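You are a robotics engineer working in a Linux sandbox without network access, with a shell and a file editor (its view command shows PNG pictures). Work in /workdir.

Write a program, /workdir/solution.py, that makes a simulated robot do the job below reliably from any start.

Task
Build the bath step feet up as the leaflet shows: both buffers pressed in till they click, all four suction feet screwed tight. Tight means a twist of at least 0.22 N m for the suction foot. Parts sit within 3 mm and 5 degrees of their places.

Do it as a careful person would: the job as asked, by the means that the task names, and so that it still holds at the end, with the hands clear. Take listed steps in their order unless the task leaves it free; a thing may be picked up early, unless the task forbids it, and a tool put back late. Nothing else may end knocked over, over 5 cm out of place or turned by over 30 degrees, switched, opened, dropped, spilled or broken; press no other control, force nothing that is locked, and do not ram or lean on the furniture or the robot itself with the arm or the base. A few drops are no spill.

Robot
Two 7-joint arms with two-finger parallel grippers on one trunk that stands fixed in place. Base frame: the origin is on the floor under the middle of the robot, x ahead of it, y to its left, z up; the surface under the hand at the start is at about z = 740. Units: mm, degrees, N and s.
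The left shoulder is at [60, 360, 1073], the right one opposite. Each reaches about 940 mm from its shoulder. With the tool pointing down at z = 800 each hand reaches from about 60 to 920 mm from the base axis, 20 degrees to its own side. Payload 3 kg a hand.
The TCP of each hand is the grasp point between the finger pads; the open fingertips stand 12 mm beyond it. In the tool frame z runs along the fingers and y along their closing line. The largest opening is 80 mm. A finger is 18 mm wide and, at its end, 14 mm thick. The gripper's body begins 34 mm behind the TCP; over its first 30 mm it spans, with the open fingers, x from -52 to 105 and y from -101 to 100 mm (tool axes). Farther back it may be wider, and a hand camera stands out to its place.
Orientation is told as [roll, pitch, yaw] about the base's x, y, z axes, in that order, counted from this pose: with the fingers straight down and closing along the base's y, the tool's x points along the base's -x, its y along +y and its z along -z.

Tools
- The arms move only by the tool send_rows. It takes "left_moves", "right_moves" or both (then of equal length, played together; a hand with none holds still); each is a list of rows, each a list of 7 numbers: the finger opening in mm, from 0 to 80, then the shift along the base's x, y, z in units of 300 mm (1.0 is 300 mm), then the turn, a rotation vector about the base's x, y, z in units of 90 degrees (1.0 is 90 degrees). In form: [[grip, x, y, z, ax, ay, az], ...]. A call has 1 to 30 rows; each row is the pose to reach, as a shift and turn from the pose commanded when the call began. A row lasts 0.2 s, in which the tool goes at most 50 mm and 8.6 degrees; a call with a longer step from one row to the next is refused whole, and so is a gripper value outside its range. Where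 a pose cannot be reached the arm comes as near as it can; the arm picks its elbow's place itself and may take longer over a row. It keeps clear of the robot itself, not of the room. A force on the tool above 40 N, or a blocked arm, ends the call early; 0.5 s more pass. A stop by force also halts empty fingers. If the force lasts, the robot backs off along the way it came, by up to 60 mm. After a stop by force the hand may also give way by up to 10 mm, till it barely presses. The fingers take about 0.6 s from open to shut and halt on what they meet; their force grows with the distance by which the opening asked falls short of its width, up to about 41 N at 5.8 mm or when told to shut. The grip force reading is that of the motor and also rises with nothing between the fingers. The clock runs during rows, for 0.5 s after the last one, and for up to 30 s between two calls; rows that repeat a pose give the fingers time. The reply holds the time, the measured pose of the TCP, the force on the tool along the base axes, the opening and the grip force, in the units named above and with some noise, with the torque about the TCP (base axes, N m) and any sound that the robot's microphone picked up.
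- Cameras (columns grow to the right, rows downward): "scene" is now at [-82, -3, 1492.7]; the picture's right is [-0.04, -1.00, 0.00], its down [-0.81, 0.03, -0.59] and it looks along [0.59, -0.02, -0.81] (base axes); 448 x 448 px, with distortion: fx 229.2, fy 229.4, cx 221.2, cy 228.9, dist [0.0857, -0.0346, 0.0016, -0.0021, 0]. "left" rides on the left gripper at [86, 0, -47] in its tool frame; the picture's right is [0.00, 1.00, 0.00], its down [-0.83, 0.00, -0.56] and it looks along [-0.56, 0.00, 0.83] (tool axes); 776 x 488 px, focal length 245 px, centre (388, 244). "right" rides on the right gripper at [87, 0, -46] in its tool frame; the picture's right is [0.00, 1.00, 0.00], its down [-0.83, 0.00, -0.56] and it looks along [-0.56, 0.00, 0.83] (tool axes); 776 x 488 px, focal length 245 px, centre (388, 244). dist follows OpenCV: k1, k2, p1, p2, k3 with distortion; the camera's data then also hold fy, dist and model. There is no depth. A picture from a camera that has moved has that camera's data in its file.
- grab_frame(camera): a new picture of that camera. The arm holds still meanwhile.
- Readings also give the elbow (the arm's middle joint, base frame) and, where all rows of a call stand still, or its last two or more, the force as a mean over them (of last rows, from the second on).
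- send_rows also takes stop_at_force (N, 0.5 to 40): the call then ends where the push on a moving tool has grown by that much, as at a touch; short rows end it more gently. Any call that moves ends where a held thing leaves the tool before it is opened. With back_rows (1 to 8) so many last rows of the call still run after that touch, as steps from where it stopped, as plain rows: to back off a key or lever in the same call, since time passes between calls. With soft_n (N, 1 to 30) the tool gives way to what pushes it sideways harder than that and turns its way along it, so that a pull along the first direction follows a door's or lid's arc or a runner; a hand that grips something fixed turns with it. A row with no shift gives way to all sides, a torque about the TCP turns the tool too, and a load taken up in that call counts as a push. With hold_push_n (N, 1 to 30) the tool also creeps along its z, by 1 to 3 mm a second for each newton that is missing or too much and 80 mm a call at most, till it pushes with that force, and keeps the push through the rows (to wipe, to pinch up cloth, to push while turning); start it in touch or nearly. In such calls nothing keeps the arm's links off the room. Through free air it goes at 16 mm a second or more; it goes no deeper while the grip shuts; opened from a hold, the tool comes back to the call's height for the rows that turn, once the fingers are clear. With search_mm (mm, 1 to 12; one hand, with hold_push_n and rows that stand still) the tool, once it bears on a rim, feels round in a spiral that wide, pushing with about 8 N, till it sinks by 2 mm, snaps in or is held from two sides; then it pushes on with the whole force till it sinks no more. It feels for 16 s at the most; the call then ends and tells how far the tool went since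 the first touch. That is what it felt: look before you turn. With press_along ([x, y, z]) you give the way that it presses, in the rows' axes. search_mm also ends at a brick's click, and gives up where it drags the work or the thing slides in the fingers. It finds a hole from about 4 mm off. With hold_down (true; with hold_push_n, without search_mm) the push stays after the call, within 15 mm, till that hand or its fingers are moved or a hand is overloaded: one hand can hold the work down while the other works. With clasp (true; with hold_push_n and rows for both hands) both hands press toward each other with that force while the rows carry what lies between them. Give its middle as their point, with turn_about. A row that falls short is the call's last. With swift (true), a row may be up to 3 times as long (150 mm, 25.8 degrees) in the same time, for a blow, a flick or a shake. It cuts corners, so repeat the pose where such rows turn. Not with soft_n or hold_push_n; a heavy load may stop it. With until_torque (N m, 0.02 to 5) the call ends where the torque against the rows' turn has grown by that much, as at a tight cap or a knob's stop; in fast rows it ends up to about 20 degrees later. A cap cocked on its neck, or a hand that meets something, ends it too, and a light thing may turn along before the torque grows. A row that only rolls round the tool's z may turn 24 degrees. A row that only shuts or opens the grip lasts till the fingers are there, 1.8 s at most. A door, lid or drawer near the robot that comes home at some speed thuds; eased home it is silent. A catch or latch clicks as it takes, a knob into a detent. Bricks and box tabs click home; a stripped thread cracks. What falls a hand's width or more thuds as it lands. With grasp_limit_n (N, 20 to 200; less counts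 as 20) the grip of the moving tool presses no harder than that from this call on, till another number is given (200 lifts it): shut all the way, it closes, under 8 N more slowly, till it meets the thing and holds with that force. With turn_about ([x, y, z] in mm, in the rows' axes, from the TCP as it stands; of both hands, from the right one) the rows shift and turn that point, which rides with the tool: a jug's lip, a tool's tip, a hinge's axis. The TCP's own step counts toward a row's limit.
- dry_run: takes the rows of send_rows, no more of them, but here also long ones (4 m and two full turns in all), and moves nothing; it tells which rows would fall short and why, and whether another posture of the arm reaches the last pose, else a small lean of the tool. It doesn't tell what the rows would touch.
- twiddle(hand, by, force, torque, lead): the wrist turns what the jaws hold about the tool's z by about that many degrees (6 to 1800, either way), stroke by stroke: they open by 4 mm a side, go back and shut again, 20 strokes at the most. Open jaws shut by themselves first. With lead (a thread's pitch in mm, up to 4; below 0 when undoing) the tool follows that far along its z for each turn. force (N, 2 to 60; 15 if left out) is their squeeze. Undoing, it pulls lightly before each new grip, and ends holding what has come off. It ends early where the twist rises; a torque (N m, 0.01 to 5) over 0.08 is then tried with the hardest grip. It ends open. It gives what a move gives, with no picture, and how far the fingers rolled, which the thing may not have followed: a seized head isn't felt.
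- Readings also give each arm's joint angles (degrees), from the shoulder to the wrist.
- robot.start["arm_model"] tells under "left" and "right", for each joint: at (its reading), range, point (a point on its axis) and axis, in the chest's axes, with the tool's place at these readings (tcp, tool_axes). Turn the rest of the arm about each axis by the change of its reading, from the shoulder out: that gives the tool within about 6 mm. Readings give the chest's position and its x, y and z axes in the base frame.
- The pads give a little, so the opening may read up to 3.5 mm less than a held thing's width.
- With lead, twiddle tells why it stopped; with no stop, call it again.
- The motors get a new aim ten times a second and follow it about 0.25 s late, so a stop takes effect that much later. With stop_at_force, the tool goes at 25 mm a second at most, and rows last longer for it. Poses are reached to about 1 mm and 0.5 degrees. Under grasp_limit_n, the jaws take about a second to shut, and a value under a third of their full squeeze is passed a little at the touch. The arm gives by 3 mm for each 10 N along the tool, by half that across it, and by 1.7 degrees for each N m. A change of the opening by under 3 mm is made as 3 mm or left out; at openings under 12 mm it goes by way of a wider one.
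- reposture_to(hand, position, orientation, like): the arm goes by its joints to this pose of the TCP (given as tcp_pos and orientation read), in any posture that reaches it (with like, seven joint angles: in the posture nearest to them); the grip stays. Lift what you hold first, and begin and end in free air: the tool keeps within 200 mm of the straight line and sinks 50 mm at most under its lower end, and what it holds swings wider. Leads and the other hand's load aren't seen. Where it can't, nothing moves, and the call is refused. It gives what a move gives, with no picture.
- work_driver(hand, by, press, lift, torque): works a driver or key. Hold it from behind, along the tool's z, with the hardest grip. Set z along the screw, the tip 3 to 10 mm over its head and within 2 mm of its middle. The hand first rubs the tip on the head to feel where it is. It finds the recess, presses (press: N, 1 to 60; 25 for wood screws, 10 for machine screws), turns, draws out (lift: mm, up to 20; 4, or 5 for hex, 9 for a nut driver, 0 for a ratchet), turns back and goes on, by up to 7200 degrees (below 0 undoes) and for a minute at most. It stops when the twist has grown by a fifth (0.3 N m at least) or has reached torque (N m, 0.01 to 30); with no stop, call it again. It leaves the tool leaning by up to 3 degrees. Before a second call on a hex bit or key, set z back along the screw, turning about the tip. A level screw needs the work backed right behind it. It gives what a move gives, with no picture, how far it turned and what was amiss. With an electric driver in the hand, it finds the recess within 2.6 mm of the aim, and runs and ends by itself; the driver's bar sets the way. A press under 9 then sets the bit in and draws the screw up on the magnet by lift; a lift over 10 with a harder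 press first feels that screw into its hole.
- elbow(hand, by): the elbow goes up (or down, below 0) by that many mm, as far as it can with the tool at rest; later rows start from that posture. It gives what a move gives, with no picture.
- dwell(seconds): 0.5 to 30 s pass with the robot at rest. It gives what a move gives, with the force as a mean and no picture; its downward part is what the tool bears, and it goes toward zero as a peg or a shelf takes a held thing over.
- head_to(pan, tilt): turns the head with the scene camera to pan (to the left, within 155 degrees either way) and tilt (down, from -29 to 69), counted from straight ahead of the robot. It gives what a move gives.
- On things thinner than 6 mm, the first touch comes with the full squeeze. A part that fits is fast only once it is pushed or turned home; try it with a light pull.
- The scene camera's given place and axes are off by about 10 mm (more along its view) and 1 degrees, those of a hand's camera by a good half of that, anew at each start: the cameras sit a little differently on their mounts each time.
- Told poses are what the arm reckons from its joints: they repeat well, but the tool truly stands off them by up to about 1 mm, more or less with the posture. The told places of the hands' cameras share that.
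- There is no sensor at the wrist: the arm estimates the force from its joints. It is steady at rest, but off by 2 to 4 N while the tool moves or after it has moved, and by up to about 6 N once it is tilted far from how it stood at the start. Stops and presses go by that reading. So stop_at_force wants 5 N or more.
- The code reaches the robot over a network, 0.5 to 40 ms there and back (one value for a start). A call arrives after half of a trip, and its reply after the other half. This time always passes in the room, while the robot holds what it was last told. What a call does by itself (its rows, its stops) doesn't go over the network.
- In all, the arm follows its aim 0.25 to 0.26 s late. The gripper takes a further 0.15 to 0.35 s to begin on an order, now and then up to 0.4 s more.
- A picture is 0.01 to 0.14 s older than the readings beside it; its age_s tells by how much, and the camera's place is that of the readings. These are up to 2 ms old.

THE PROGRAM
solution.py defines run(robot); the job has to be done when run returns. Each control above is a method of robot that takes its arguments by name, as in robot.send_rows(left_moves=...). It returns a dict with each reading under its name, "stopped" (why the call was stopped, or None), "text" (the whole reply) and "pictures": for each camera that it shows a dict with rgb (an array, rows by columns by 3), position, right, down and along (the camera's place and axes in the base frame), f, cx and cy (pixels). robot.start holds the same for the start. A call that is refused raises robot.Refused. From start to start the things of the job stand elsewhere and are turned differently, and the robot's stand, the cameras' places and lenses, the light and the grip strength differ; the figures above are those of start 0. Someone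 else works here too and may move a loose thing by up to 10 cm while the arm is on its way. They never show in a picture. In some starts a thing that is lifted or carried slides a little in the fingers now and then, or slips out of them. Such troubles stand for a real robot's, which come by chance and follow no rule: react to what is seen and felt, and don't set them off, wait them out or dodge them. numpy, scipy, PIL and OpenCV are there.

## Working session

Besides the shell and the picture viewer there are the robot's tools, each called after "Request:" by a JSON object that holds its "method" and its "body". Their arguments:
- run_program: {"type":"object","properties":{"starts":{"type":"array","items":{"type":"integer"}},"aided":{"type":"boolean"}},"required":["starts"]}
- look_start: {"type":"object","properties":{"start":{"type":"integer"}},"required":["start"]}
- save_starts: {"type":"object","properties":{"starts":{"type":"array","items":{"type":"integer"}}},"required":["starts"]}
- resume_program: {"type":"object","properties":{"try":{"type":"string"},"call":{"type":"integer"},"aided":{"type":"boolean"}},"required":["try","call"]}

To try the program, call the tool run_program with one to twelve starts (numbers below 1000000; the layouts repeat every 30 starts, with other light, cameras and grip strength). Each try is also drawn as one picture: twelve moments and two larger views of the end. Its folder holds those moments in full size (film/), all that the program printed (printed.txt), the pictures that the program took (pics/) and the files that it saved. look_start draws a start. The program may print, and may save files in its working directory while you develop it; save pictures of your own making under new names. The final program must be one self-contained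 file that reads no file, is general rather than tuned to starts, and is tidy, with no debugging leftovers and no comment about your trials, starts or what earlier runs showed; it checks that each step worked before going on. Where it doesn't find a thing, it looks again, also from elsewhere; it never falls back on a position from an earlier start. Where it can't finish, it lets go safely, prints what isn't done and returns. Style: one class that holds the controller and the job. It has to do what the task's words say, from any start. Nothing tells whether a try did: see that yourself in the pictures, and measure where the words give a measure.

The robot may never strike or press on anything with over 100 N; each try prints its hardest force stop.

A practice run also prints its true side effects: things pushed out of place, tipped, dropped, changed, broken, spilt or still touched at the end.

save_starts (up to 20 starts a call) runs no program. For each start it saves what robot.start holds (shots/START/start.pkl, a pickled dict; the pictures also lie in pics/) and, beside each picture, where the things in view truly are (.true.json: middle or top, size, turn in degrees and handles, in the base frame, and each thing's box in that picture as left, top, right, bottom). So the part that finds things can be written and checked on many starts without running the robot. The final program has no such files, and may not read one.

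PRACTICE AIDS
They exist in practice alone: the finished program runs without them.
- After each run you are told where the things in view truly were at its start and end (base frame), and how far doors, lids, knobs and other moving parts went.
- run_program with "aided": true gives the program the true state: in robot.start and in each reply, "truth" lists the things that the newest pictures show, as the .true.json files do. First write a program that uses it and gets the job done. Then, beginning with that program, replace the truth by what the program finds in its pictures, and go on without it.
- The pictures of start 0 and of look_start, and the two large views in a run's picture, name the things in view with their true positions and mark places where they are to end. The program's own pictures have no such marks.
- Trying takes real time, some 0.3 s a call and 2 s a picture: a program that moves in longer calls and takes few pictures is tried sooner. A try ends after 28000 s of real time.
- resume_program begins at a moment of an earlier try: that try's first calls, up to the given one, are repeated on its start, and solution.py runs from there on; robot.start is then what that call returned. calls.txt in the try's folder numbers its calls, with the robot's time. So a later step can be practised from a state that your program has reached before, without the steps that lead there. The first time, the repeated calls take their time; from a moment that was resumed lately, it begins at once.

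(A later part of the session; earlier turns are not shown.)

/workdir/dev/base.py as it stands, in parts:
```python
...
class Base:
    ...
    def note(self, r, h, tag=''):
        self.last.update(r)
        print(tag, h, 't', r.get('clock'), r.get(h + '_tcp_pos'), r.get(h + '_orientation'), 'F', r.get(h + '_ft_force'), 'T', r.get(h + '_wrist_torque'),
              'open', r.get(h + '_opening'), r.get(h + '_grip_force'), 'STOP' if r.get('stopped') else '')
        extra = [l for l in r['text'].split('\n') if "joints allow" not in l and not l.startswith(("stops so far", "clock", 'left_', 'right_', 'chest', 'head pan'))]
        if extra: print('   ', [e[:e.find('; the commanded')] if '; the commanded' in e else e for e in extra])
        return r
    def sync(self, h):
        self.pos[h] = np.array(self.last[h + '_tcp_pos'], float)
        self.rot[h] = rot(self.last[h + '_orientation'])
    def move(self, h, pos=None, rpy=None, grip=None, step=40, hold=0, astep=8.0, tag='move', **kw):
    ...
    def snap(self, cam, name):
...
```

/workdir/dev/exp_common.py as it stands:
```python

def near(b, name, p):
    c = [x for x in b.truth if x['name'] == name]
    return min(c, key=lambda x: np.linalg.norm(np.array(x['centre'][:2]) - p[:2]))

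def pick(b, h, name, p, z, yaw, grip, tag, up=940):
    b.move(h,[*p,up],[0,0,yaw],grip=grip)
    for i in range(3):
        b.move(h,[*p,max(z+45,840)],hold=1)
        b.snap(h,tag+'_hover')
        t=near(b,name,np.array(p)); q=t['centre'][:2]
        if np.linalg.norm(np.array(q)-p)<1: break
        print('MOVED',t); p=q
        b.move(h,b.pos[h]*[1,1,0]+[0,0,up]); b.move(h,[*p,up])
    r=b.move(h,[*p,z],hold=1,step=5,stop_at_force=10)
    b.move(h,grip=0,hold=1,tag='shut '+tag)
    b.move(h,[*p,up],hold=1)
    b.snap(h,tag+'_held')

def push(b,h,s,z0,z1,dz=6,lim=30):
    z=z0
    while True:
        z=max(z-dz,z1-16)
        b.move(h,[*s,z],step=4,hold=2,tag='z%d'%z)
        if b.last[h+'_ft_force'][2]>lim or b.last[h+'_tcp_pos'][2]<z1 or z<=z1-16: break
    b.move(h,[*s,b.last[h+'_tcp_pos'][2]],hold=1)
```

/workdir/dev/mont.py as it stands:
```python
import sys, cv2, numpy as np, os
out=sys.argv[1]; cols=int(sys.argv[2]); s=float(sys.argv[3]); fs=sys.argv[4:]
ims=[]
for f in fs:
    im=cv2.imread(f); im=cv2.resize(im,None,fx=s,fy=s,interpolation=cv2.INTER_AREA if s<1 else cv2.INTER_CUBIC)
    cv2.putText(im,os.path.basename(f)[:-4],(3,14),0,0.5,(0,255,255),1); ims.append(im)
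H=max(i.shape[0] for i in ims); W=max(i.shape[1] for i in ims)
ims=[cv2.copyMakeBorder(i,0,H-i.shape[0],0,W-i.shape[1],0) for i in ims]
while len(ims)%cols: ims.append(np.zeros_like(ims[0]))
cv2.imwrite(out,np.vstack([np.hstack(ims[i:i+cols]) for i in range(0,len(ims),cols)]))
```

```bash
cd /workdir; cat dev/base.py dev/exp_common.py > solution.py; cat >> solution.py <<'EOF'

def trial(b,h,s,z0,z1,offs,yaw):
    for dx,dy,da in offs:
        p=[s[0]+dx,s[1]+dy]
        b.move(h,[*p,z0],[0,0,yaw+da],hold=2)
        a=b.last[h+'_tcp_pos']
        r=b.move(h,[*p,z1],step=2,hold=1,stop_at_force=14)
        l=b.last
        print('off',dx,dy,da,'from',a,'->',l[h+'_tcp_pos'],l[h+'_orientation'],l[h+'_ft_force'],l[h+'_opening'],bool(r['stopped']))
        b.move(h,[*p,z0],[0,0,yaw+da],step=5)

def run(robot):
    b = Base(robot)
    b.note=lambda r,h,tag='': b.last.update(r)
    L,R='left','right'
    b.move(R,[560,-420,1000])
    pick(b,L,'long brace',(595,287),768,0,44,'l0',up=920)
    s=(628,-45)
    b.move(L,[*s,920],[0,0,-90])
    trial(b,L,s,880,846,[(0,0,0),(0.7,0,0),(-0.7,0,0),(0,0.7,0),(0,-0.7,0),(0,1.5,0),(0,-1.5,0),(1.5,0,0),(-1.5,0,0),(0,2.5,0),(0,-2.5,0),(0,0,0.7),(0,0,-0.7)],-90)
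    b.move(L,[*s,920]); b.move(L,[595,287,920],[0,0,0]); b.move(L,[595,287,769],hold=1); b.move(L,grip=44); b.move(L,[595,287,920])
    print('spacer')
    pick(b,L,'spacer',(630,225),772,-90,46,'s0',up=920)
    s=(628,70)
    b.move(L,[*s,920],[0,0,0])
    trial(b,L,s,892,858,[(0,0,0),(1,0,0),(-1,0,0),(0,1,0),(0,-1,0),(0,2,0),(0,-2,0),(2,0,0),(-2,0,0),(0,3,0),(0,-3,0)],0)
    b.move(L,[*s,892]); b.move(L,[*s,850],step=3,stop_at_force=30)
    b.move(L,grip=46); b.move(L,[*s,920]); b.snap(L,'s_done'); print(near(b,'spacer',np.array(s)))
EOF
```

```text
(no output)
```

Request:
{"method": "run_program", "body": {"starts": [0], "aided": true}}

```text
start 0: the program ran to its end; ended at 195 s after 99 calls; force stops 0; side effects: none; picture: runs/012_start0/film.png
truly, at the start (base frame, mm): leg tube middle [480.0, 160.0, 777.0], turned -90.0 degrees; spacer middle [630.0, 160.0, 764.0], turned -90.0 degrees; leg tube middle [480.0, 225.0, 777.0], turned -90.0 degrees; spacer middle [630.0, 225.0, 764.0], turned -90.0 degrees; leg tube middle [550.0, 160.0, 777.0], turned -90.0 degrees; spacer middle [700.0, 160.0, 764.0], turned -90.0 degrees; leg tube middle [550.0, 225.0, 777.0], turned -90.0 degrees; spacer middle [700.0, 225.0, 764.0], turned -90.0 degrees; long brace middle [595.0, 353.0, 766.0], turned 0.0 degrees; cross brace middle [650.0, -377.0, 766.0], turned 0.0 degrees; long brace middle [595.0, 287.0, 766.0], turned 0.0 degrees; cross brace middle [650.0, -443.0, 766.0], turned 0.0 degrees; suction foot middle [480.0, -250.0, 769.0], turned -90.0 degrees; suction foot middle [480.0, -335.0, 769.0], turned -90.0 degrees; suction foot middle [570.0, -250.0, 769.0], turned -90.0 degrees; suction foot middle [480.0, -420.0, 769.0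], turned -90.0 degrees
truly, at the end (base frame, mm): leg tube middle [480.0, 160.0, 777.0], turned -90.0 degrees; spacer middle [630.0, 160.0, 764.0], turned -90.0 degrees; leg tube middle [480.0, 225.0, 777.0], turned -90.0 degrees; spacer middle [626.0, 71.0, 778.0], turned -1.0 degrees; leg tube middle [550.0, 160.0, 777.0], turned -90.0 degrees; spacer middle [700.0, 160.0, 764.0], turned -90.0 degrees; leg tube middle [550.0, 225.0, 777.0], turned -90.0 degrees; spacer middle [700.0, 225.0, 764.0], turned -90.0 degrees; long brace middle [595.0, 353.0, 766.0], turned 0.0 degrees; cross brace middle [650.0, -377.0, 766.0], turned 0.0 degrees; long brace middle [594.0, 287.0, 766.0], turned 0.0 degrees; cross brace middle [650.0, -443.0, 766.0], turned 0.0 degrees; suction foot middle [480.0, -250.0, 769.0], turned -90.0 degrees; suction foot middle [480.0, -335.0, 769.0], turned -90.0 degrees; suction foot middle [570.0, -250.0, 769.0], turned -90.0 degrees; suction foot middle [480.0, -420.0, 769.0], turned -90.0 degrees
.3, -45.0, 880.4] -> [627.4, -44.4, 845.8] [-0.2, 0.3, -90.0] [1.6, -0.5, -0.3] 27.2 False
off 0 0.7 0 from [627.6, -44.3, 880.7] -> [627.3, -44.3, 846.2] [-0.2, 0.3, -90.0] [-0.8, 0.2, 2.0] 27.2 False
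off 0 -0.7 0 from [627.8, -45.4, 880.3] -> [627.8, -45.1, 846.3] [-0.2, 0.4, -90.0] [0.2, 3.1, 0.1] 27.2 False
off 0 1.5 0 from [627.2, -44.4, 879.8] -> [627.8, -43.9, 846.3] [-0.2, 0.3, -89.9] [-0.2, 0.4, 0.3] 27.2 False
off 0 -1.5 0 from [627.9, -46.2, 880.2] -> [628.5, -45.5, 861.5] [0.0, -0.2, -89.9] [-0.3, 1.0, 1.5] 27.2 True
off 1.5 0 0 from [628.7, -46.0, 879.6] -> [629.4, -45.9, 861.5] [-0.3, 0.0, -90.0] [0.6, 0.4, -0.1] 27.2 True
off -1.5 0 0 from [625.5, -45.2, 879.5] -> [626.8, -44.7, 867.2] [0.3, 0.0, -90.2] [0.7, -0.4, 0.3] 27.2 True
off 0 2.5 0 from [627.0, -42.9, 879.7] -> [626.9, -43.8, 867.0] [0.0, 0.0, -90.2] [-0.5, -0.7, 2.0] 27.2 True
off 0 -2.5 0 from [628.1, -46.2, 880.0] -> [628.5, -45.5, 861.3] [-0.5, 0.8, -89.7] [-1.0, 1.2, 1.9] 27.2 True
off 0 0 0.7 from [627.7, -45.8, 879.5] -> [628.4, -46.3, 855.3] [0.6, 0.1, -89.6] [0.4, 0.3, 0.2] 27.2 True
off 0 0 -0.7 from [627.6, -45.4, 880.3] -> [628.0, -44.8, 849.4] [-0.2, -1.2, -90.2] [0.5, 0.4, 6.5] 27.2 False
spacer
off 0 0 0 from [627.4, 70.0, 892.2] -> [627.7, 69.9, 858.4] [-0.5, -0.5, 0.2] [-0.4, -0.2, 1.3] 27.2 False
off 1 0 0 from [628.0, 70.8, 892.3] -> [628.4, 70.7, 858.1] [-0.5, -0.5, 0.2] [-0.9, 0.7, 2.4] 27.2 False
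off -1 0 0 from [626.0, 70.3, 892.2] -> [627.0, 70.4, 859.0] [-0.6, -0.5, 0.2] [1.8, 0.6, 1.5] 27.2 False
off 0 1 0 from [627.1, 71.3, 892.1] -> [627.6, 71.1, 858.6] [-0.5, -0.5, 0.2] [-1.1, -0.6, -0.7] 27.2 False
off 0 -1 0 from [627.1, 69.1, 892.6] -> [627.3, 69.9, 857.9] [-0.5, -0.4, 0.2] [-0.8, 3.6, 2.7] 27.2 False
off 0 2 0 from [627.1, 72.5, 892.0] -> [627.5, 71.1, 858.9] [-0.6, -0.5, 0.1] [0.2, -4.3, 0.9] 27.2 False
off 0 -2 0 from [627.1, 68.5, 892.2] -> [627.9, 67.9, 888.4] [-0.5, -0.5, 0.2] [0.3, -0.9, 0.1] 27.2 True
off 2 0 0 from [629.2, 70.4, 891.2] -> [629.2, 70.3, 887.2] [0.0, 0.1, 0.2] [-0.7, 0.4, 0.4] 27.2 True
off -2 0 0 from [626.2, 69.7, 892.6] -> [627.4, 70.5, 858.5] [0.0, -0.1, 0.2] [2.8, 1.1, -0.5] 27.2 False
off 0 3 0 from [628.1, 72.8, 892.1] -> [627.6, 71.8, 859.0] [-0.1, 0.0, 0.1] [0.3, -1.9, 1.2] 27.2 False
off 0 -3 0 from [627.6, 67.4, 892.4] -> [629.0, 66.6, 888.3] [0.0, 0.0, 0.2] [0.6, -0.7, 2.1] 27.2 True
{'name': 'spacer', 'centre': [626.0, 71.0, 778.0], 'size': [28.0, 28.0, 24.0], 'yaw': -1.0, 'tilt': 0, 'foot_top_z': [766.0, 790.0]}
```

```bash
cd /workdir; cat runs/012_start0/printed.txt | cut -c1-160
```

```text
off 0 0 0 from [628.1, -45.4, 880.1] -> [628.2, -44.8, 846.2] [0.2, 0.0, -89.7] [-0.7, 1.7, 0.8] 27.2 False
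off 0.7 0 0 from [628.9, -45.7, 880.2] -> [628.9, -45.5, 861.4] [0.3, -0.2, -90.0] [-0.9, 0.3, 1.5] 27.2 True
off -0.7 0 0 from [627.3, -45.0, 880.4] -> [627.4, -44.4, 845.8] [-0.2, 0.3, -90.0] [1.6, -0.5, -0.3] 27.2 False
off 0 0.7 0 from [627.6, -44.3, 880.7] -> [627.3, -44.3, 846.2] [-0.2, 0.3, -90.0] [-0.8, 0.2, 2.0] 27.2 False
off 0 -0.7 0 from [627.8, -45.4, 880.3] -> [627.8, -45.1, 846.3] [-0.2, 0.4, -90.0] [0.2, 3.1, 0.1] 27.2 False
off 0 1.5 0 from [627.2, -44.4, 879.8] -> [627.8, -43.9, 846.3] [-0.2, 0.3, -89.9] [-0.2, 0.4, 0.3] 27.2 False
off 0 -1.5 0 from [627.9, -46.2, 880.2] -> [628.5, -45.5, 861.5] [0.0, -0.2, -89.9] [-0.3, 1.0, 1.5] 27.2 True
off 1.5 0 0 from [628.7, -46.0, 879.6] -> [629.4, -45.9, 861.5] [-0.3, 0.0, -90.0] [0.6, 0.4, -0.1] 27.2 True
off -1.5 0 0 from [625.5, -45.2, 879.5] -> [626.8, -44.7, 867.2] [0.3, 0.0, -90.2] [0.7, -0.4, 0.3] 27.2 True
off 0 2.5 0 from [627.0, -42.9, 879.7] -> [626.9, -43.8, 867.0] [0.0, 0.0, -90.2] [-0.5, -0.7, 2.0] 27.2 True
off 0 -2.5 0 from [628.1, -46.2, 880.0] -> [628.5, -45.5, 861.3] [-0.5, 0.8, -89.7] [-1.0, 1.2, 1.9] 27.2 True
off 0 0 0.7 from [627.7, -45.8, 879.5] -> [628.4, -46.3, 855.3] [0.6, 0.1, -89.6] [0.4, 0.3, 0.2] 27.2 True
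off 0 0 -0.7 from [627.6, -45.4, 880.3] -> [628.0, -44.8, 849.4] [-0.2, -1.2, -90.2] [0.5, 0.4, 6.5] 27.2 False
spacer
off 0 0 0 from [627.4, 70.0, 892.2] -> [627.7, 69.9, 858.4] [-0.5, -0.5, 0.2] [-0.4, -0.2, 1.3] 27.2 False
off 1 0 0 from [628.0, 70.8, 892.3] -> [628.4, 70.7, 858.1] [-0.5, -0.5, 0.2] [-0.9, 0.7, 2.4] 27.2 False
off -1 0 0 from [626.0, 70.3, 892.2] -> [627.0, 70.4, 859.0] [-0.6, -0.5, 0.2] [1.8, 0.6, 1.5] 27.2 False
off 0 1 0 from [627.1, 71.3, 892.1] -> [627.6, 71.1, 858.6] [-0.5, -0.5, 0.2] [-1.1, -0.6, -0.7] 27.2 False
off 0 -1 0 from [627.1, 69.1, 892.6] -> [627.3, 69.9, 857.9] [-0.5, -0.4, 0.2] [-0.8, 3.6, 2.7] 27.2 False
off 0 2 0 from [627.1, 72.5, 892.0] -> [627.5, 71.1, 858.9] [-0.6, -0.5, 0.1] [0.2, -4.3, 0.9] 27.2 False
off 0 -2 0 from [627.1, 68.5, 892.2] -> [627.9, 67.9, 888.4] [-0.5, -0.5, 0.2] [0.3, -0.9, 0.1] 27.2 True
off 2 0 0 from [629.2, 70.4, 891.2] -> [629.2, 70.3, 887.2] [0.0, 0.1, 0.2] [-0.7, 0.4, 0.4] 27.2 True
off -2 0 0 from [626.2, 69.7, 892.6] -> [627.4, 70.5, 858.5] [0.0, -0.1, 0.2] [2.8, 1.1, -0.5] 27.2 False
off 0 3 0 from [628.1, 72.8, 892.1] -> [627.6, 71.8, 859.0] [-0.1, 0.0, 0.1] [0.3, -1.9, 1.2] 27.2 False
off 0 -3 0 from [627.6, 67.4, 892.4] -> [629.0, 66.6, 888.3] [0.0, 0.0, 0.2] [0.6, -0.7, 2.1] 27.2 True
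{'name': 'spacer', 'centre': [626.0, 71.0, 778.0], 'size': [28.0, 28.0, 24.0], 'yaw': -1.0, 'tilt': 0, 'foot_top_z': [766.0, 790.0]}
```

```bash
cd /workdir; cat dev/base.py dev/exp_common.py > solution.py; cat >> solution.py <<'EOF'

def run(robot):
    b = Base(robot)
    L,R='left','right'
    b.move(L,[560,420,1000])
    for k,(p,z,s) in enumerate([((480,-335),784,(492,-160)),((480,-420),766,(628,-160))]):
        pick(b,R,'suction foot',p,z,0,70,f'f{k}',up=930)
        print(near(b,'suction foot',np.array(p)))
        b.move(R,[*s,930],[0,0,0])
        z0=868+z-752
        b.move(R,[*s,z0+5],hold=2,tag='over')
        b.snap(R,f'f{k}_over')
        b.move(R,[*s,z0-14],step=2,stop_at_force=8,tag='touch')
        b.snap(R,f'f{k}_touch'); print(near(b,'suction foot',np.array(s)))
        for i in range(3):
            b.move(R,rpy=[0,0,-30*(i+1)],astep=6,hold=2,hold_push_n=5,tag='turn')
            b.snap(R,f'f{k}_turn'); print(near(b,'suction foot',np.array(s)))
        for i in range(3):
            r=b.note(robot.twiddle(hand=R,by=720,force=20,torque=0.3,lead=1.25),R,'twiddle'); b.sync(R)
            b.snap(R,f'f{k}_tw{i}'); print(near(b,'suction foot',np.array(s)))
        b.move(R,grip=75)
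        b.move(R,[*s,940],[0,0,0])
EOF
```

```text
(no output)
```

Request:
{"method": "run_program", "body": {"starts": [0], "aided": true}}

```text
start 0: the program ran to its end; ended at 264 s after 53 calls; force stops 0; side effects: none; picture: runs/013_start0/film.png
truly, at the start (base frame, mm): leg tube middle [480.0, 160.0, 777.0], turned -90.0 degrees; spacer middle [630.0, 160.0, 764.0], turned -90.0 degrees; leg tube middle [480.0, 225.0, 777.0], turned -90.0 degrees; spacer middle [630.0, 225.0, 764.0], turned -90.0 degrees; leg tube middle [550.0, 160.0, 777.0], turned -90.0 degrees; spacer middle [700.0, 160.0, 764.0], turned -90.0 degrees; leg tube middle [550.0, 225.0, 777.0], turned -90.0 degrees; spacer middle [700.0, 225.0, 764.0], turned -90.0 degrees; long brace middle [595.0, 353.0, 766.0], turned 0.0 degrees; cross brace middle [650.0, -377.0, 766.0], turned 0.0 degrees; long brace middle [595.0, 287.0, 766.0], turned 0.0 degrees; cross brace middle [650.0, -443.0, 766.0], turned 0.0 degrees; suction foot middle [480.0, -250.0, 769.0], turned -90.0 degrees; suction foot middle [480.0, -335.0, 769.0], turned -90.0 degrees; suction foot middle [570.0, -250.0, 769.0], turned -90.0 degrees; suction foot middle [480.0, -420.0, 769.0], turned -90.0 degrees
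truly, at the end (base frame, mm): leg tube middle [480.0, 160.0, 777.0], turned -90.0 degrees; spacer middle [630.0, 160.0, 764.0], turned -90.0 degrees; leg tube middle [480.0, 225.0, 777.0], turned -90.0 degrees; spacer middle [630.0, 225.0, 764.0], turned -90.0 degrees; leg tube middle [550.0, 160.0, 777.0], turned -90.0 degrees; spacer middle [700.0, 160.0, 764.0], turned -90.0 degrees; leg tube middle [550.0, 225.0, 777.0], turned -90.0 degrees; spacer middle [700.0, 225.0, 764.0], turned -90.0 degrees; long brace middle [595.0, 353.0, 766.0], turned 0.0 degrees; cross brace middle [650.0, -377.0, 766.0], turned 0.0 degrees; long brace middle [595.0, 287.0, 766.0], turned 0.0 degrees; cross brace middle [650.0, -443.0, 766.0], turned 0.0 degrees; suction foot middle [480.0, -250.0, 769.0], turned -90.0 degrees; suction foot middle [491.0, -160.0, 873.0], turned -89.0 degrees; suction foot middle [570.0, -250.0, 769.0], turned -90.0 degrees; suction foot middle [627.0, -161.0, 873.0], turned -108.0 degrees
, -0.5, -0.3] T [0.0, -0.08, 0.13] open 30.4 41.0 
{'name': 'suction foot', 'centre': [480.0, -420.0, 933.0], 'size': [50.0, 50.0, 34.0], 'yaw': -90.0, 'tilt': 0, 'foot_top_z': [916.0, 950.0]}
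over right t 150.3 [627.8, -159.8, 886.7] [0.1, 0.0, -0.1] F [1.1, 0.2, -0.9] T [-0.1, 0.12, 0.07] open 30.4 41.2 
touch right t 152.1 [627.8, -160.6, 881.1] [0.1, 0.0, -0.1] F [-0.7, -0.8, -1.4] T [0.05, -0.08, -0.02] open 30.4 40.9 STOP
    ['stopped in row 6 (right hand): the force on the tool changed by as much as was asked']
{'name': 'suction foot', 'centre': [627.0, -160.0, 884.0], 'size': [50.0, 50.0, 34.0], 'yaw': -90.0, 'tilt': 0, 'foot_top_z': [867.0, 901.0]}
turn right t 154.1 [627.9, -160.7, 873.4] [0.1, 0.0, -29.9] F [-1.4, -4.1, 4.2] T [0.04, -0.11, 0.2] open 30.4 41.0 
{'name': 'suction foot', 'centre': [628.0, -160.0, 876.0], 'size': [50.0, 50.0, 34.0], 'yaw': -120.0, 'tilt': 0, 'foot_top_z': [860.0, 893.0]}
turn right t 156.3 [628.0, -160.5, 873.3] [0.1, -0.2, -59.9] F [0.2, -2.6, 5.3] T [0.03, -0.03, 0.13] open 30.4 40.7 
{'name': 'suction foot', 'centre': [628.0, -160.0, 876.0], 'size': [50.0, 50.0, 34.0], 'yaw': -150.0, 'tilt': 0, 'foot_top_z': [859.0, 893.0]}
turn right t 158.6 [628.2, -160.5, 873.2] [0.0, 0.1, -90.0] F [-1.3, -3.0, 7.1] T [0.02, -0.43, 0.01] open 30.4 40.8 
{'name': 'suction foot', 'centre': [628.0, -160.0, 876.0], 'size': [50.0, 50.0, 34.0], 'yaw': -180.0, 'tilt': 0, 'foot_top_z': [859.0, 893.0]}
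twiddle right t 211.2 [628.1, -161.7, 871.6] [0.5, 0.5, -90.7] F [0.0, 0.6, 0.6] T [-0.06, -0.04, 0.0] open 47.7 0.1 
    ['fingers rolled: 720.0', 'strokes: 5']
{'name': 'suction foot', 'centre': [627.0, -160.0, 874.0], 'size': [50.0, 50.0, 34.0], 'yaw': -179.0, 'tilt': 0, 'foot_top_z': [857.0, 890.0]}
twiddle right t 248.7 [627.6, -161.7, 870.4] [0.0, -0.4, 25.9] F [0.8, 0.8, -1.5] T [-0.06, 0.12, 0.03] open 47.9 0.1 STOP
    ['fingers rolled: 280.0', 'strokes: 4', 'stopped: the twist at the wrist rose to the torque asked for']
{'name': 'suction foot', 'centre': [627.0, -161.0, 873.0], 'size': [50.0, 50.0, 34.0], 'yaw': -108.0, 'tilt': 0, 'foot_top_z': [856.0, 889.0]}
twiddle right t 261.7 [627.6, -161.7, 870.3] [0.0, -0.4, 25.1] F [0.3, -0.1, -0.3] T [0.02, 0.02, 0.17] open 46.1 0.2 STOP
    ['fingers rolled: 1.0', 'strokes: 2', 'stopped: the twist at the wrist rose to the torque asked for']
{'name': 'suction foot', 'centre': [627.0, -161.0, 873.0], 'size': [50.0, 50.0, 34.0], 'yaw': -108.0, 'tilt': 0, 'foot_top_z': [856.0, 889.0]}
```

```bash
cd /workdir; cat runs/013_start0/printed.txt | cut -c1-360; d=runs/013_start0; python3 dev/mont.py pics/a.png 3 0.8 $d/f{0,1}_{hover,held,over,touch,turn,tw2}.png
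```

```text
shut f0 right t 9.1 [479.8, -334.9, 784.1] [0.0, -0.1, 0.0] F [-0.1, -1.0, 0.3] T [-0.03, 0.05, 0.05] open 47.3 40.5 
{'name': 'suction foot', 'centre': [480.0, -334.0, 915.0], 'size': [50.0, 50.0, 34.0], 'yaw': -90.0, 'tilt': 0, 'foot_top_z': [898.0, 932.0]}
over right t 15.0 [491.8, -160.3, 904.8] [0.1, -0.1, 0.1] F [-0.7, -0.5, -1.0] T [0.07, -0.06, 0.07] open 47.3 39.7 
touch right t 17.6 [491.9, -160.5, 891.4] [0.3, -0.2, 0.0] F [-1.7, -0.5, 0.3] T [0.06, -0.11, 0.2] open 47.3 40.3 STOP
    ['stopped in row 10 (right hand): the force on the tool changed by as much as was asked']
{'name': 'suction foot', 'centre': [492.0, -160.0, 876.0], 'size': [50.0, 50.0, 34.0], 'yaw': -90.0, 'tilt': 0, 'foot_top_z': [860.0, 893.0]}
turn right t 19.8 [492.1, -160.2, 891.2] [0.3, 0.3, -30.1] F [-1.8, -0.9, 5.0] T [0.09, -0.15, 0.0] open 47.3 40.6 
{'name': 'suction foot', 'centre': [492.0, -160.0, 876.0], 'size': [50.0, 50.0, 34.0], 'yaw': -120.0, 'tilt': 0, 'foot_top_z': [859.0, 893.0]}
turn right t 21.8 [492.3, -160.0, 891.1] [0.1, -0.2, -60.1] F [-5.1, -3.6, 6.8] T [0.51, -0.78, 0.1] open 47.3 40.9 
{'name': 'suction foot', 'centre': [492.0, -160.0, 876.0], 'size': [50.0, 50.0, 34.0], 'yaw': -150.0, 'tilt': 0, 'foot_top_z': [859.0, 893.0]}
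turn right t 23.8 [492.4, -159.9, 890.8] [0.0, -0.1, -89.7] F [1.0, -0.7, 4.6] T [-0.12, -0.33, 0.21] open 47.3 41.0 
{'name': 'suction foot', 'centre': [492.0, -160.0, 876.0], 'size': [50.0, 50.0, 34.0], 'yaw': -180.0, 'tilt': 0, 'foot_top_z': [859.0, 893.0]}
twiddle right t 89.3 [491.5, -160.9, 888.9] [1.5, -0.4, 89.9] F [0.1, 0.0, -0.3] T [-0.01, 0.05, 0.18] open 72.4 0.1 
    ['fingers rolled: 720.0', 'strokes: 6']
{'name': 'suction foot', 'centre': [491.0, -160.0, 874.0], 'size': [50.0, 50.0, 34.0], 'yaw': -179.0, 'tilt': 0, 'foot_top_z': [857.0, 890.0]}
twiddle right t 118.5 [491.5, -160.9, 887.6] [2.2, 0.8, 53.4] F [-0.1, 0.2, 0.8] T [0.02, 0.01, 0.11] open 73.4 0.0 STOP
    ['fingers rolled: 266.0', 'strokes: 4', 'stopped: the twist at the wrist rose to the torque asked for']
{'name': 'suction foot', 'centre': [491.0, -160.0, 873.0], 'size': [50.0, 50.0, 34.0], 'yaw': -86.0, 'tilt': 0, 'foot_top_z': [856.0, 889.0]}
twiddle right t 132.7 [491.8, -160.5, 887.6] [1.9, 1.4, 45.3] F [-1.9, -1.3, -0.4] T [0.09, -0.21, -0.1] open 72.5 0.0 STOP
    ['fingers rolled: 1.0', 'strokes: 2', 'stopped: the twist at the wrist rose to the torque asked for']
{'name': 'suction foot', 'centre': [491.0, -160.0, 873.0], 'size': [50.0, 50.0, 34.0], 'yaw': -89.0, 'tilt': 0, 'foot_top_z': [856.0, 889.0]}
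shut f1 right t 144.9 [479.6, -420.5, 766.1] [0.0, -0.1, -0.1] F [-0.7, -0.5, -0.3] T [0.0, -0.08, 0.13] open 30.4 41.0 
{'name': 'suction foot', 'centre': [480.0, -420.0, 933.0], 'size': [50.0, 50.0, 34.0], 'yaw': -90.0, 'tilt': 0, 'foot_top_z': [916.0, 950.0]}
over right t 150.3 [627.8, -159.8, 886.7] [0.1, 0.0, -0.1] F [1.1, 0.2, -0.9] T [-0.1, 0.12, 0.07] open 30.4 41.2 
touch right t 152.1 [627.8, -160.6, 881.1] [0.1, 0.0, -0.1] F [-0.7, -0.8, -1.4] T [0.05, -0.08, -0.02] open 30.4 40.9 STOP
    ['stopped in row 6 (right hand): the force on the tool changed by as much as was asked']
{'name': 'suction foot', 'centre': [627.0, -160.0, 884.0], 'size': [50.0, 50.0, 34.0], 'yaw': -90.0, 'tilt': 0, 'foot_top_z': [867.0, 901.0]}
turn right t 154.1 [627.9, -160.7, 873.4] [0.1, 0.0, -29.9] F [-1.4, -4.1, 4.2] T [0.04, -0.11, 0.2] open 30.4 41.0 
{'name': 'suction foot', 'centre': [628.0, -160.0, 876.0], 'size': [50.0, 50.0, 34.0], 'yaw': -120.0, 'tilt': 0, 'foot_top_z': [860.0, 893.0]}
turn right t 156.3 [628.0, -160.5, 873.3] [0.1, -0.2, -59.9] F [0.2, -2.6, 5.3] T [0.03, -0.03, 0.13] open 30.4 40.7 
{'name': 'suction foot', 'centre': [628.0, -160.0, 876.0], 'size': [50.0, 50.0, 34.0], 'yaw': -150.0, 'tilt': 0, 'foot_top_z': [859.0, 893.0]}
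turn right t 158.6 [628.2, -160.5, 873.2] [0.0, 0.1, -90.0] F [-1.3, -3.0, 7.1] T [0.02, -0.43, 0.01] open 30.4 40.8 
{'name': 'suction foot', 'centre': [628.0, -160.0, 876.0], 'size': [50.0, 50.0, 34.0], 'yaw': -180.0, 'tilt': 0, 'foot_top_z': [859.0, 893.0]}
twiddle right t 211.2 [628.1, -161.7, 871.6] [0.5, 0.5, -90.7] F [0.0, 0.6, 0.6] T [-0.06, -0.04, 0.0] open 47.7 0.1 
    ['fingers rolled: 720.0', 'strokes: 5']
{'name': 'suction foot', 'centre': [627.0, -160.0, 874.0], 'size': [50.0, 50.0, 34.0], 'yaw': -179.0, 'tilt': 0, 'foot_top_z': [857.0, 890.0]}
twiddle right t 248.7 [627.6, -161.7, 870.4] [0.0, -0.4, 25.9] F [0.8, 0.8, -1.5] T [-0.06, 0.12, 0.03] open 47.9 0.1 STOP
    ['fingers rolled: 280.0', 'strokes: 4', 'stopped: the twist at the wrist rose to the torque asked for']
{'name': 'suction foot', 'centre': [627.0, -161.0, 873.0], 'size': [50.0, 50.0, 34.0], 'yaw': -108.0, 'tilt': 0, 'foot_top_z': [856.0, 889.0]}
twiddle right t 261.7 [627.6, -161.7, 870.3] [0.0, -0.4, 25.1] F [0.3, -0.1, -0.3] T [0.02, 0.02, 0.17] open 46.1 0.2 STOP
    ['fingers rolled: 1.0', 'strokes: 2', 'stopped: the twist at the wrist rose to the torque asked for']
{'name': 'suction foot', 'centre': [627.0, -161.0, 873.0], 'size': [50.0, 50.0, 34.0], 'yaw': -108.0, 'tilt': 0, 'foot_top_z': [856.0, 889.0]}
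```

View /workdir/pics/a.png

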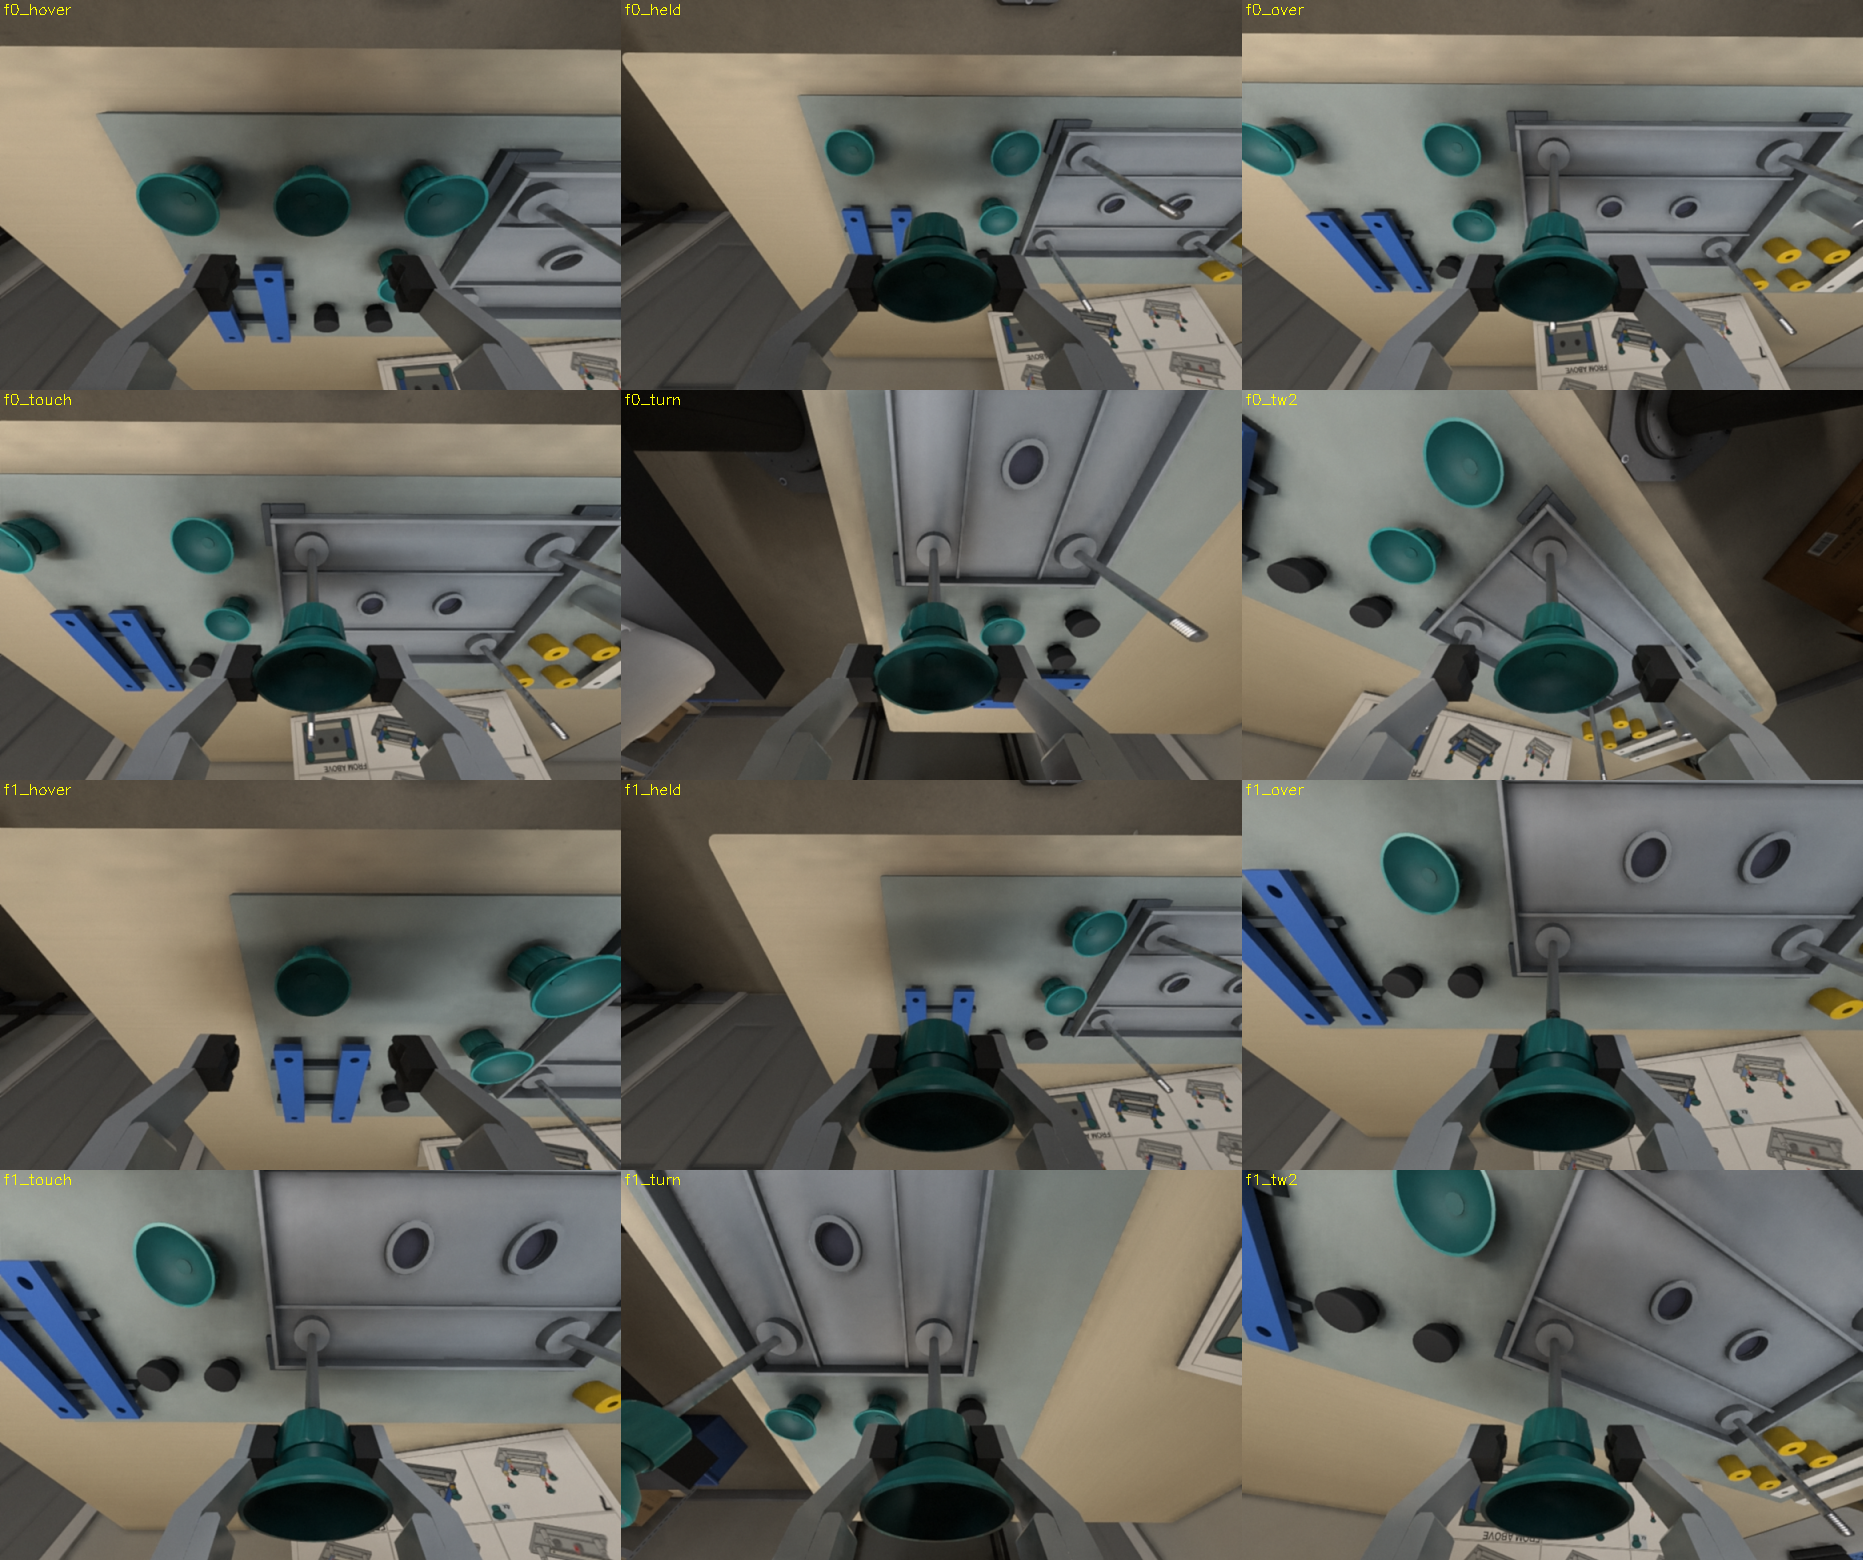

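```bash
cd /workdir; ls runs; cat dev/base.py dev/exp_common.py > solution.py; cat >> solution.py <<'EOF'

def run(robot):
    b = Base(robot)
    L,R='left','right'
    b.move(L,[560,420,1000])
    for k,(p,z,s) in enumerate([((480,-420),766,(628,-160)),((480,-335),784,(492,-160))]):
        pick(b,R,'suction foot',p,z,0,70,f'f{k}',up=930)
        b.move(R,[*s,930],[0,0,90])
        z0=868+z-752
        b.move(R,[*s,z0+5],hold=2,tag='over')
        b.move(R,hold=4,hold_push_n=8,search_mm=3,tag='search')
        b.snap(R,f'f{k}_touch'); print(near(b,'suction foot',np.array(s)))
        op=44 if k==0 else 62
        zz=b.last['right_tcp_pos'][2]
        for i in range(5):
            for j in range(2):
                zz-=1.25/4
                b.move(R,[*s,zz-1],[0,0,90-90*(j+1)],astep=20,hold=2,tag='turn')
            b.move(R,grip=op)
            b.move(R,rpy=[0,0,0],astep=23)
            b.move(R,[*s,zz],[0,0,90],astep=8,hold=1)
            b.move(R,grip=0,tag='shut')
        b.snap(R,f'f{k}_touch'); print(near(b,'suction foot',np.array(s)))
        b.move(R,rpy=[0,0,-60],astep=20,hold=2,tag='turn')
        b.move(R,grip=op)
        b.move(R,rpy=[0,0,0],astep=23)
        b.move(R,[*s,zz-0.6],[0,0,90],astep=8,hold=1)
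        b.move(R,grip=0,tag='shut')
        for a in range(5,140,5):
            b.move(R,rpy=[0,0,90-a],hold=3,tag='a%d'%a)
            if a%20==0:
                b.snap(R,'x'); print(near(b,'suction foot',np.array(s)))
        b.move(R,grip=75)
        b.move(R,[*s,940])
        b.move(R,[*s,940],[0,0,0])
EOF
```

```text
002_start1
003_start1
004_start0
005_start0
006_start1
007_start1
008_start1
009_start1
010_start1
011_start1
012_start0
013_start0
```

Request:
{"method": "run_program", "body": {"starts": [0], "aided": true}}

```text
start 0: the program ran to its end; ended at 262 s after 167 calls; force stops 0; side effects: none; picture: runs/014_start0/film.png
truly, at the start (base frame, mm): leg tube middle [480.0, 160.0, 777.0], turned -90.0 degrees; spacer middle [630.0, 160.0, 764.0], turned -90.0 degrees; leg tube middle [480.0, 225.0, 777.0], turned -90.0 degrees; spacer middle [630.0, 225.0, 764.0], turned -90.0 degrees; leg tube middle [550.0, 160.0, 777.0], turned -90.0 degrees; spacer middle [700.0, 160.0, 764.0], turned -90.0 degrees; leg tube middle [550.0, 225.0, 777.0], turned -90.0 degrees; spacer middle [700.0, 225.0, 764.0], turned -90.0 degrees; long brace middle [595.0, 353.0, 766.0], turned 0.0 degrees; cross brace middle [650.0, -377.0, 766.0], turned 0.0 degrees; long brace middle [595.0, 287.0, 766.0], turned 0.0 degrees; cross brace middle [650.0, -443.0, 766.0], turned 0.0 degrees; suction foot middle [480.0, -250.0, 769.0], turned -90.0 degrees; suction foot middle [480.0, -335.0, 769.0], turned -90.0 degrees; suction foot middle [570.0, -250.0, 769.0], turned -90.0 degrees; suction foot middle [480.0, -420.0, 769.0], turned -90.0 degrees
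truly, at the end (base frame, mm): leg tube middle [480.0, 160.0, 777.0], turned -90.0 degrees; spacer middle [630.0, 160.0, 764.0], turned -90.0 degrees; leg tube middle [480.0, 225.0, 777.0], turned -90.0 degrees; spacer middle [630.0, 225.0, 764.0], turned -90.0 degrees; leg tube middle [550.0, 160.0, 777.0], turned -90.0 degrees; spacer middle [700.0, 160.0, 764.0], turned -90.0 degrees; leg tube middle [550.0, 225.0, 777.0], turned -90.0 degrees; spacer middle [700.0, 225.0, 764.0], turned -90.0 degrees; long brace middle [595.0, 353.0, 766.0], turned 0.0 degrees; cross brace middle [650.0, -377.0, 766.0], turned 0.0 degrees; long brace middle [595.0, 287.0, 766.0], turned 0.0 degrees; cross brace middle [650.0, -443.0, 766.0], turned 0.0 degrees; suction foot middle [480.0, -250.0, 769.0], turned -90.0 degrees; suction foot middle [491.0, -159.0, 873.0], turned 0.0 degrees; suction foot middle [570.0, -250.0, 769.0], turned -90.0 degrees; suction foot middle [627.0, -160.0, 873.0], turned 1.0 degrees
[-0.2, 0.0, 36.7] F [2.4, -2.0, -0.3] T [0.09, -0.14, 1.01] open 47.5 40.9 
a60 right t 237.2 [492.9, -159.1, 887.6] [-0.2, 0.0, 32.3] F [2.9, -2.6, -0.9] T [0.21, 0.01, 1.18] open 47.5 41.2 
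{'name': 'suction foot', 'centre': [491.0, -159.0, 873.0], 'size': [50.0, 50.0, 34.0], 'yaw': 0.0, 'tilt': 0, 'foot_top_z': [856.0, 889.0]}
a65 right t 238.7 [492.7, -159.3, 887.6] [-0.3, 0.0, 26.9] F [0.1, -1.2, 0.0] T [0.18, -0.1, 1.14] open 47.2 40.4 
a70 right t 240.0 [492.8, -159.4, 887.6] [-0.3, 0.0, 22.0] F [0.2, -0.2, -1.0] T [-0.08, -0.04, 1.09] open 47.3 41.2 
a75 right t 241.4 [492.6, -159.5, 887.6] [-0.3, 0.0, 16.9] F [0.5, -4.7, -0.4] T [0.2, 0.08, 1.06] open 47.0 40.6 
a80 right t 242.7 [492.9, -159.6, 887.6] [0.0, -0.1, 11.8] F [1.9, -0.9, -0.8] T [0.14, -0.06, 0.99] open 47.5 41.5 
{'name': 'suction foot', 'centre': [491.0, -159.0, 873.0], 'size': [50.0, 50.0, 34.0], 'yaw': 0.0, 'tilt': 0, 'foot_top_z': [856.0, 889.0]}
a85 right t 244.2 [492.2, -159.6, 887.6] [0.0, -0.1, 7.3] F [0.3, -4.8, 1.9] T [0.16, -0.15, 1.23] open 47.5 41.1 
a90 right t 245.5 [492.6, -159.6, 887.6] [0.0, -0.1, 2.0] F [0.6, -5.3, -0.1] T [0.22, 0.0, 1.1] open 47.3 41.1 
a95 right t 246.9 [492.5, -159.7, 887.6] [0.0, -0.1, -3.4] F [2.9, -1.6, 0.0] T [-0.06, 0.13, 1.05] open 47.3 41.2 
a100 right t 248.2 [493.0, -159.8, 887.5] [0.0, -0.1, -8.3] F [0.5, -4.6, 0.7] T [0.03, -0.06, 0.91] open 47.5 40.9 
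{'name': 'suction foot', 'centre': [491.0, -159.0, 873.0], 'size': [50.0, 50.0, 34.0], 'yaw': 0.0, 'tilt': 0, 'foot_top_z': [856.0, 889.0]}
a105 right t 249.6 [492.6, -159.9, 887.5] [0.0, 0.0, -12.8] F [1.2, -4.7, 0.6] T [-0.04, -0.22, 1.1] open 47.5 41.2 
a110 right t 251.0 [492.4, -159.8, 887.3] [0.0, 0.0, -18.0] F [-0.6, -6.6, 0.9] T [0.31, -0.13, 1.17] open 47.2 40.5 
a115 right t 252.3 [492.4, -159.8, 887.2] [0.0, 0.1, -22.9] F [0.6, -5.2, 0.5] T [0.13, 0.06, 1.26] open 47.3 41.5 
a120 right t 253.7 [492.2, -159.8, 887.2] [-0.1, 0.1, -28.3] F [0.6, -4.4, 1.0] T [0.03, 0.11, 0.98] open 47.0 40.2 
{'name': 'suction foot', 'centre': [491.0, -159.0, 873.0], 'size': [50.0, 50.0, 34.0], 'yaw': 0.0, 'tilt': 0, 'foot_top_z': [856.0, 889.0]}
a125 right t 255.1 [492.0, -159.7, 887.2] [-0.1, 0.2, -33.2] F [0.8, -4.0, 1.6] T [0.19, 0.04, 1.07] open 47.5 41.0 
a130 right t 256.4 [491.4, -159.3, 887.5] [-0.1, 0.2, -37.6] F [-0.4, -3.3, 1.7] T [0.04, -0.04, 1.18] open 47.5 40.8 
a135 right t 257.8 [491.8, -159.8, 887.5] [-0.1, -0.1, -43.0] F [1.1, -5.3, 1.2] T [0.09, 0.12, 1.04] open 47.3 40.7
```

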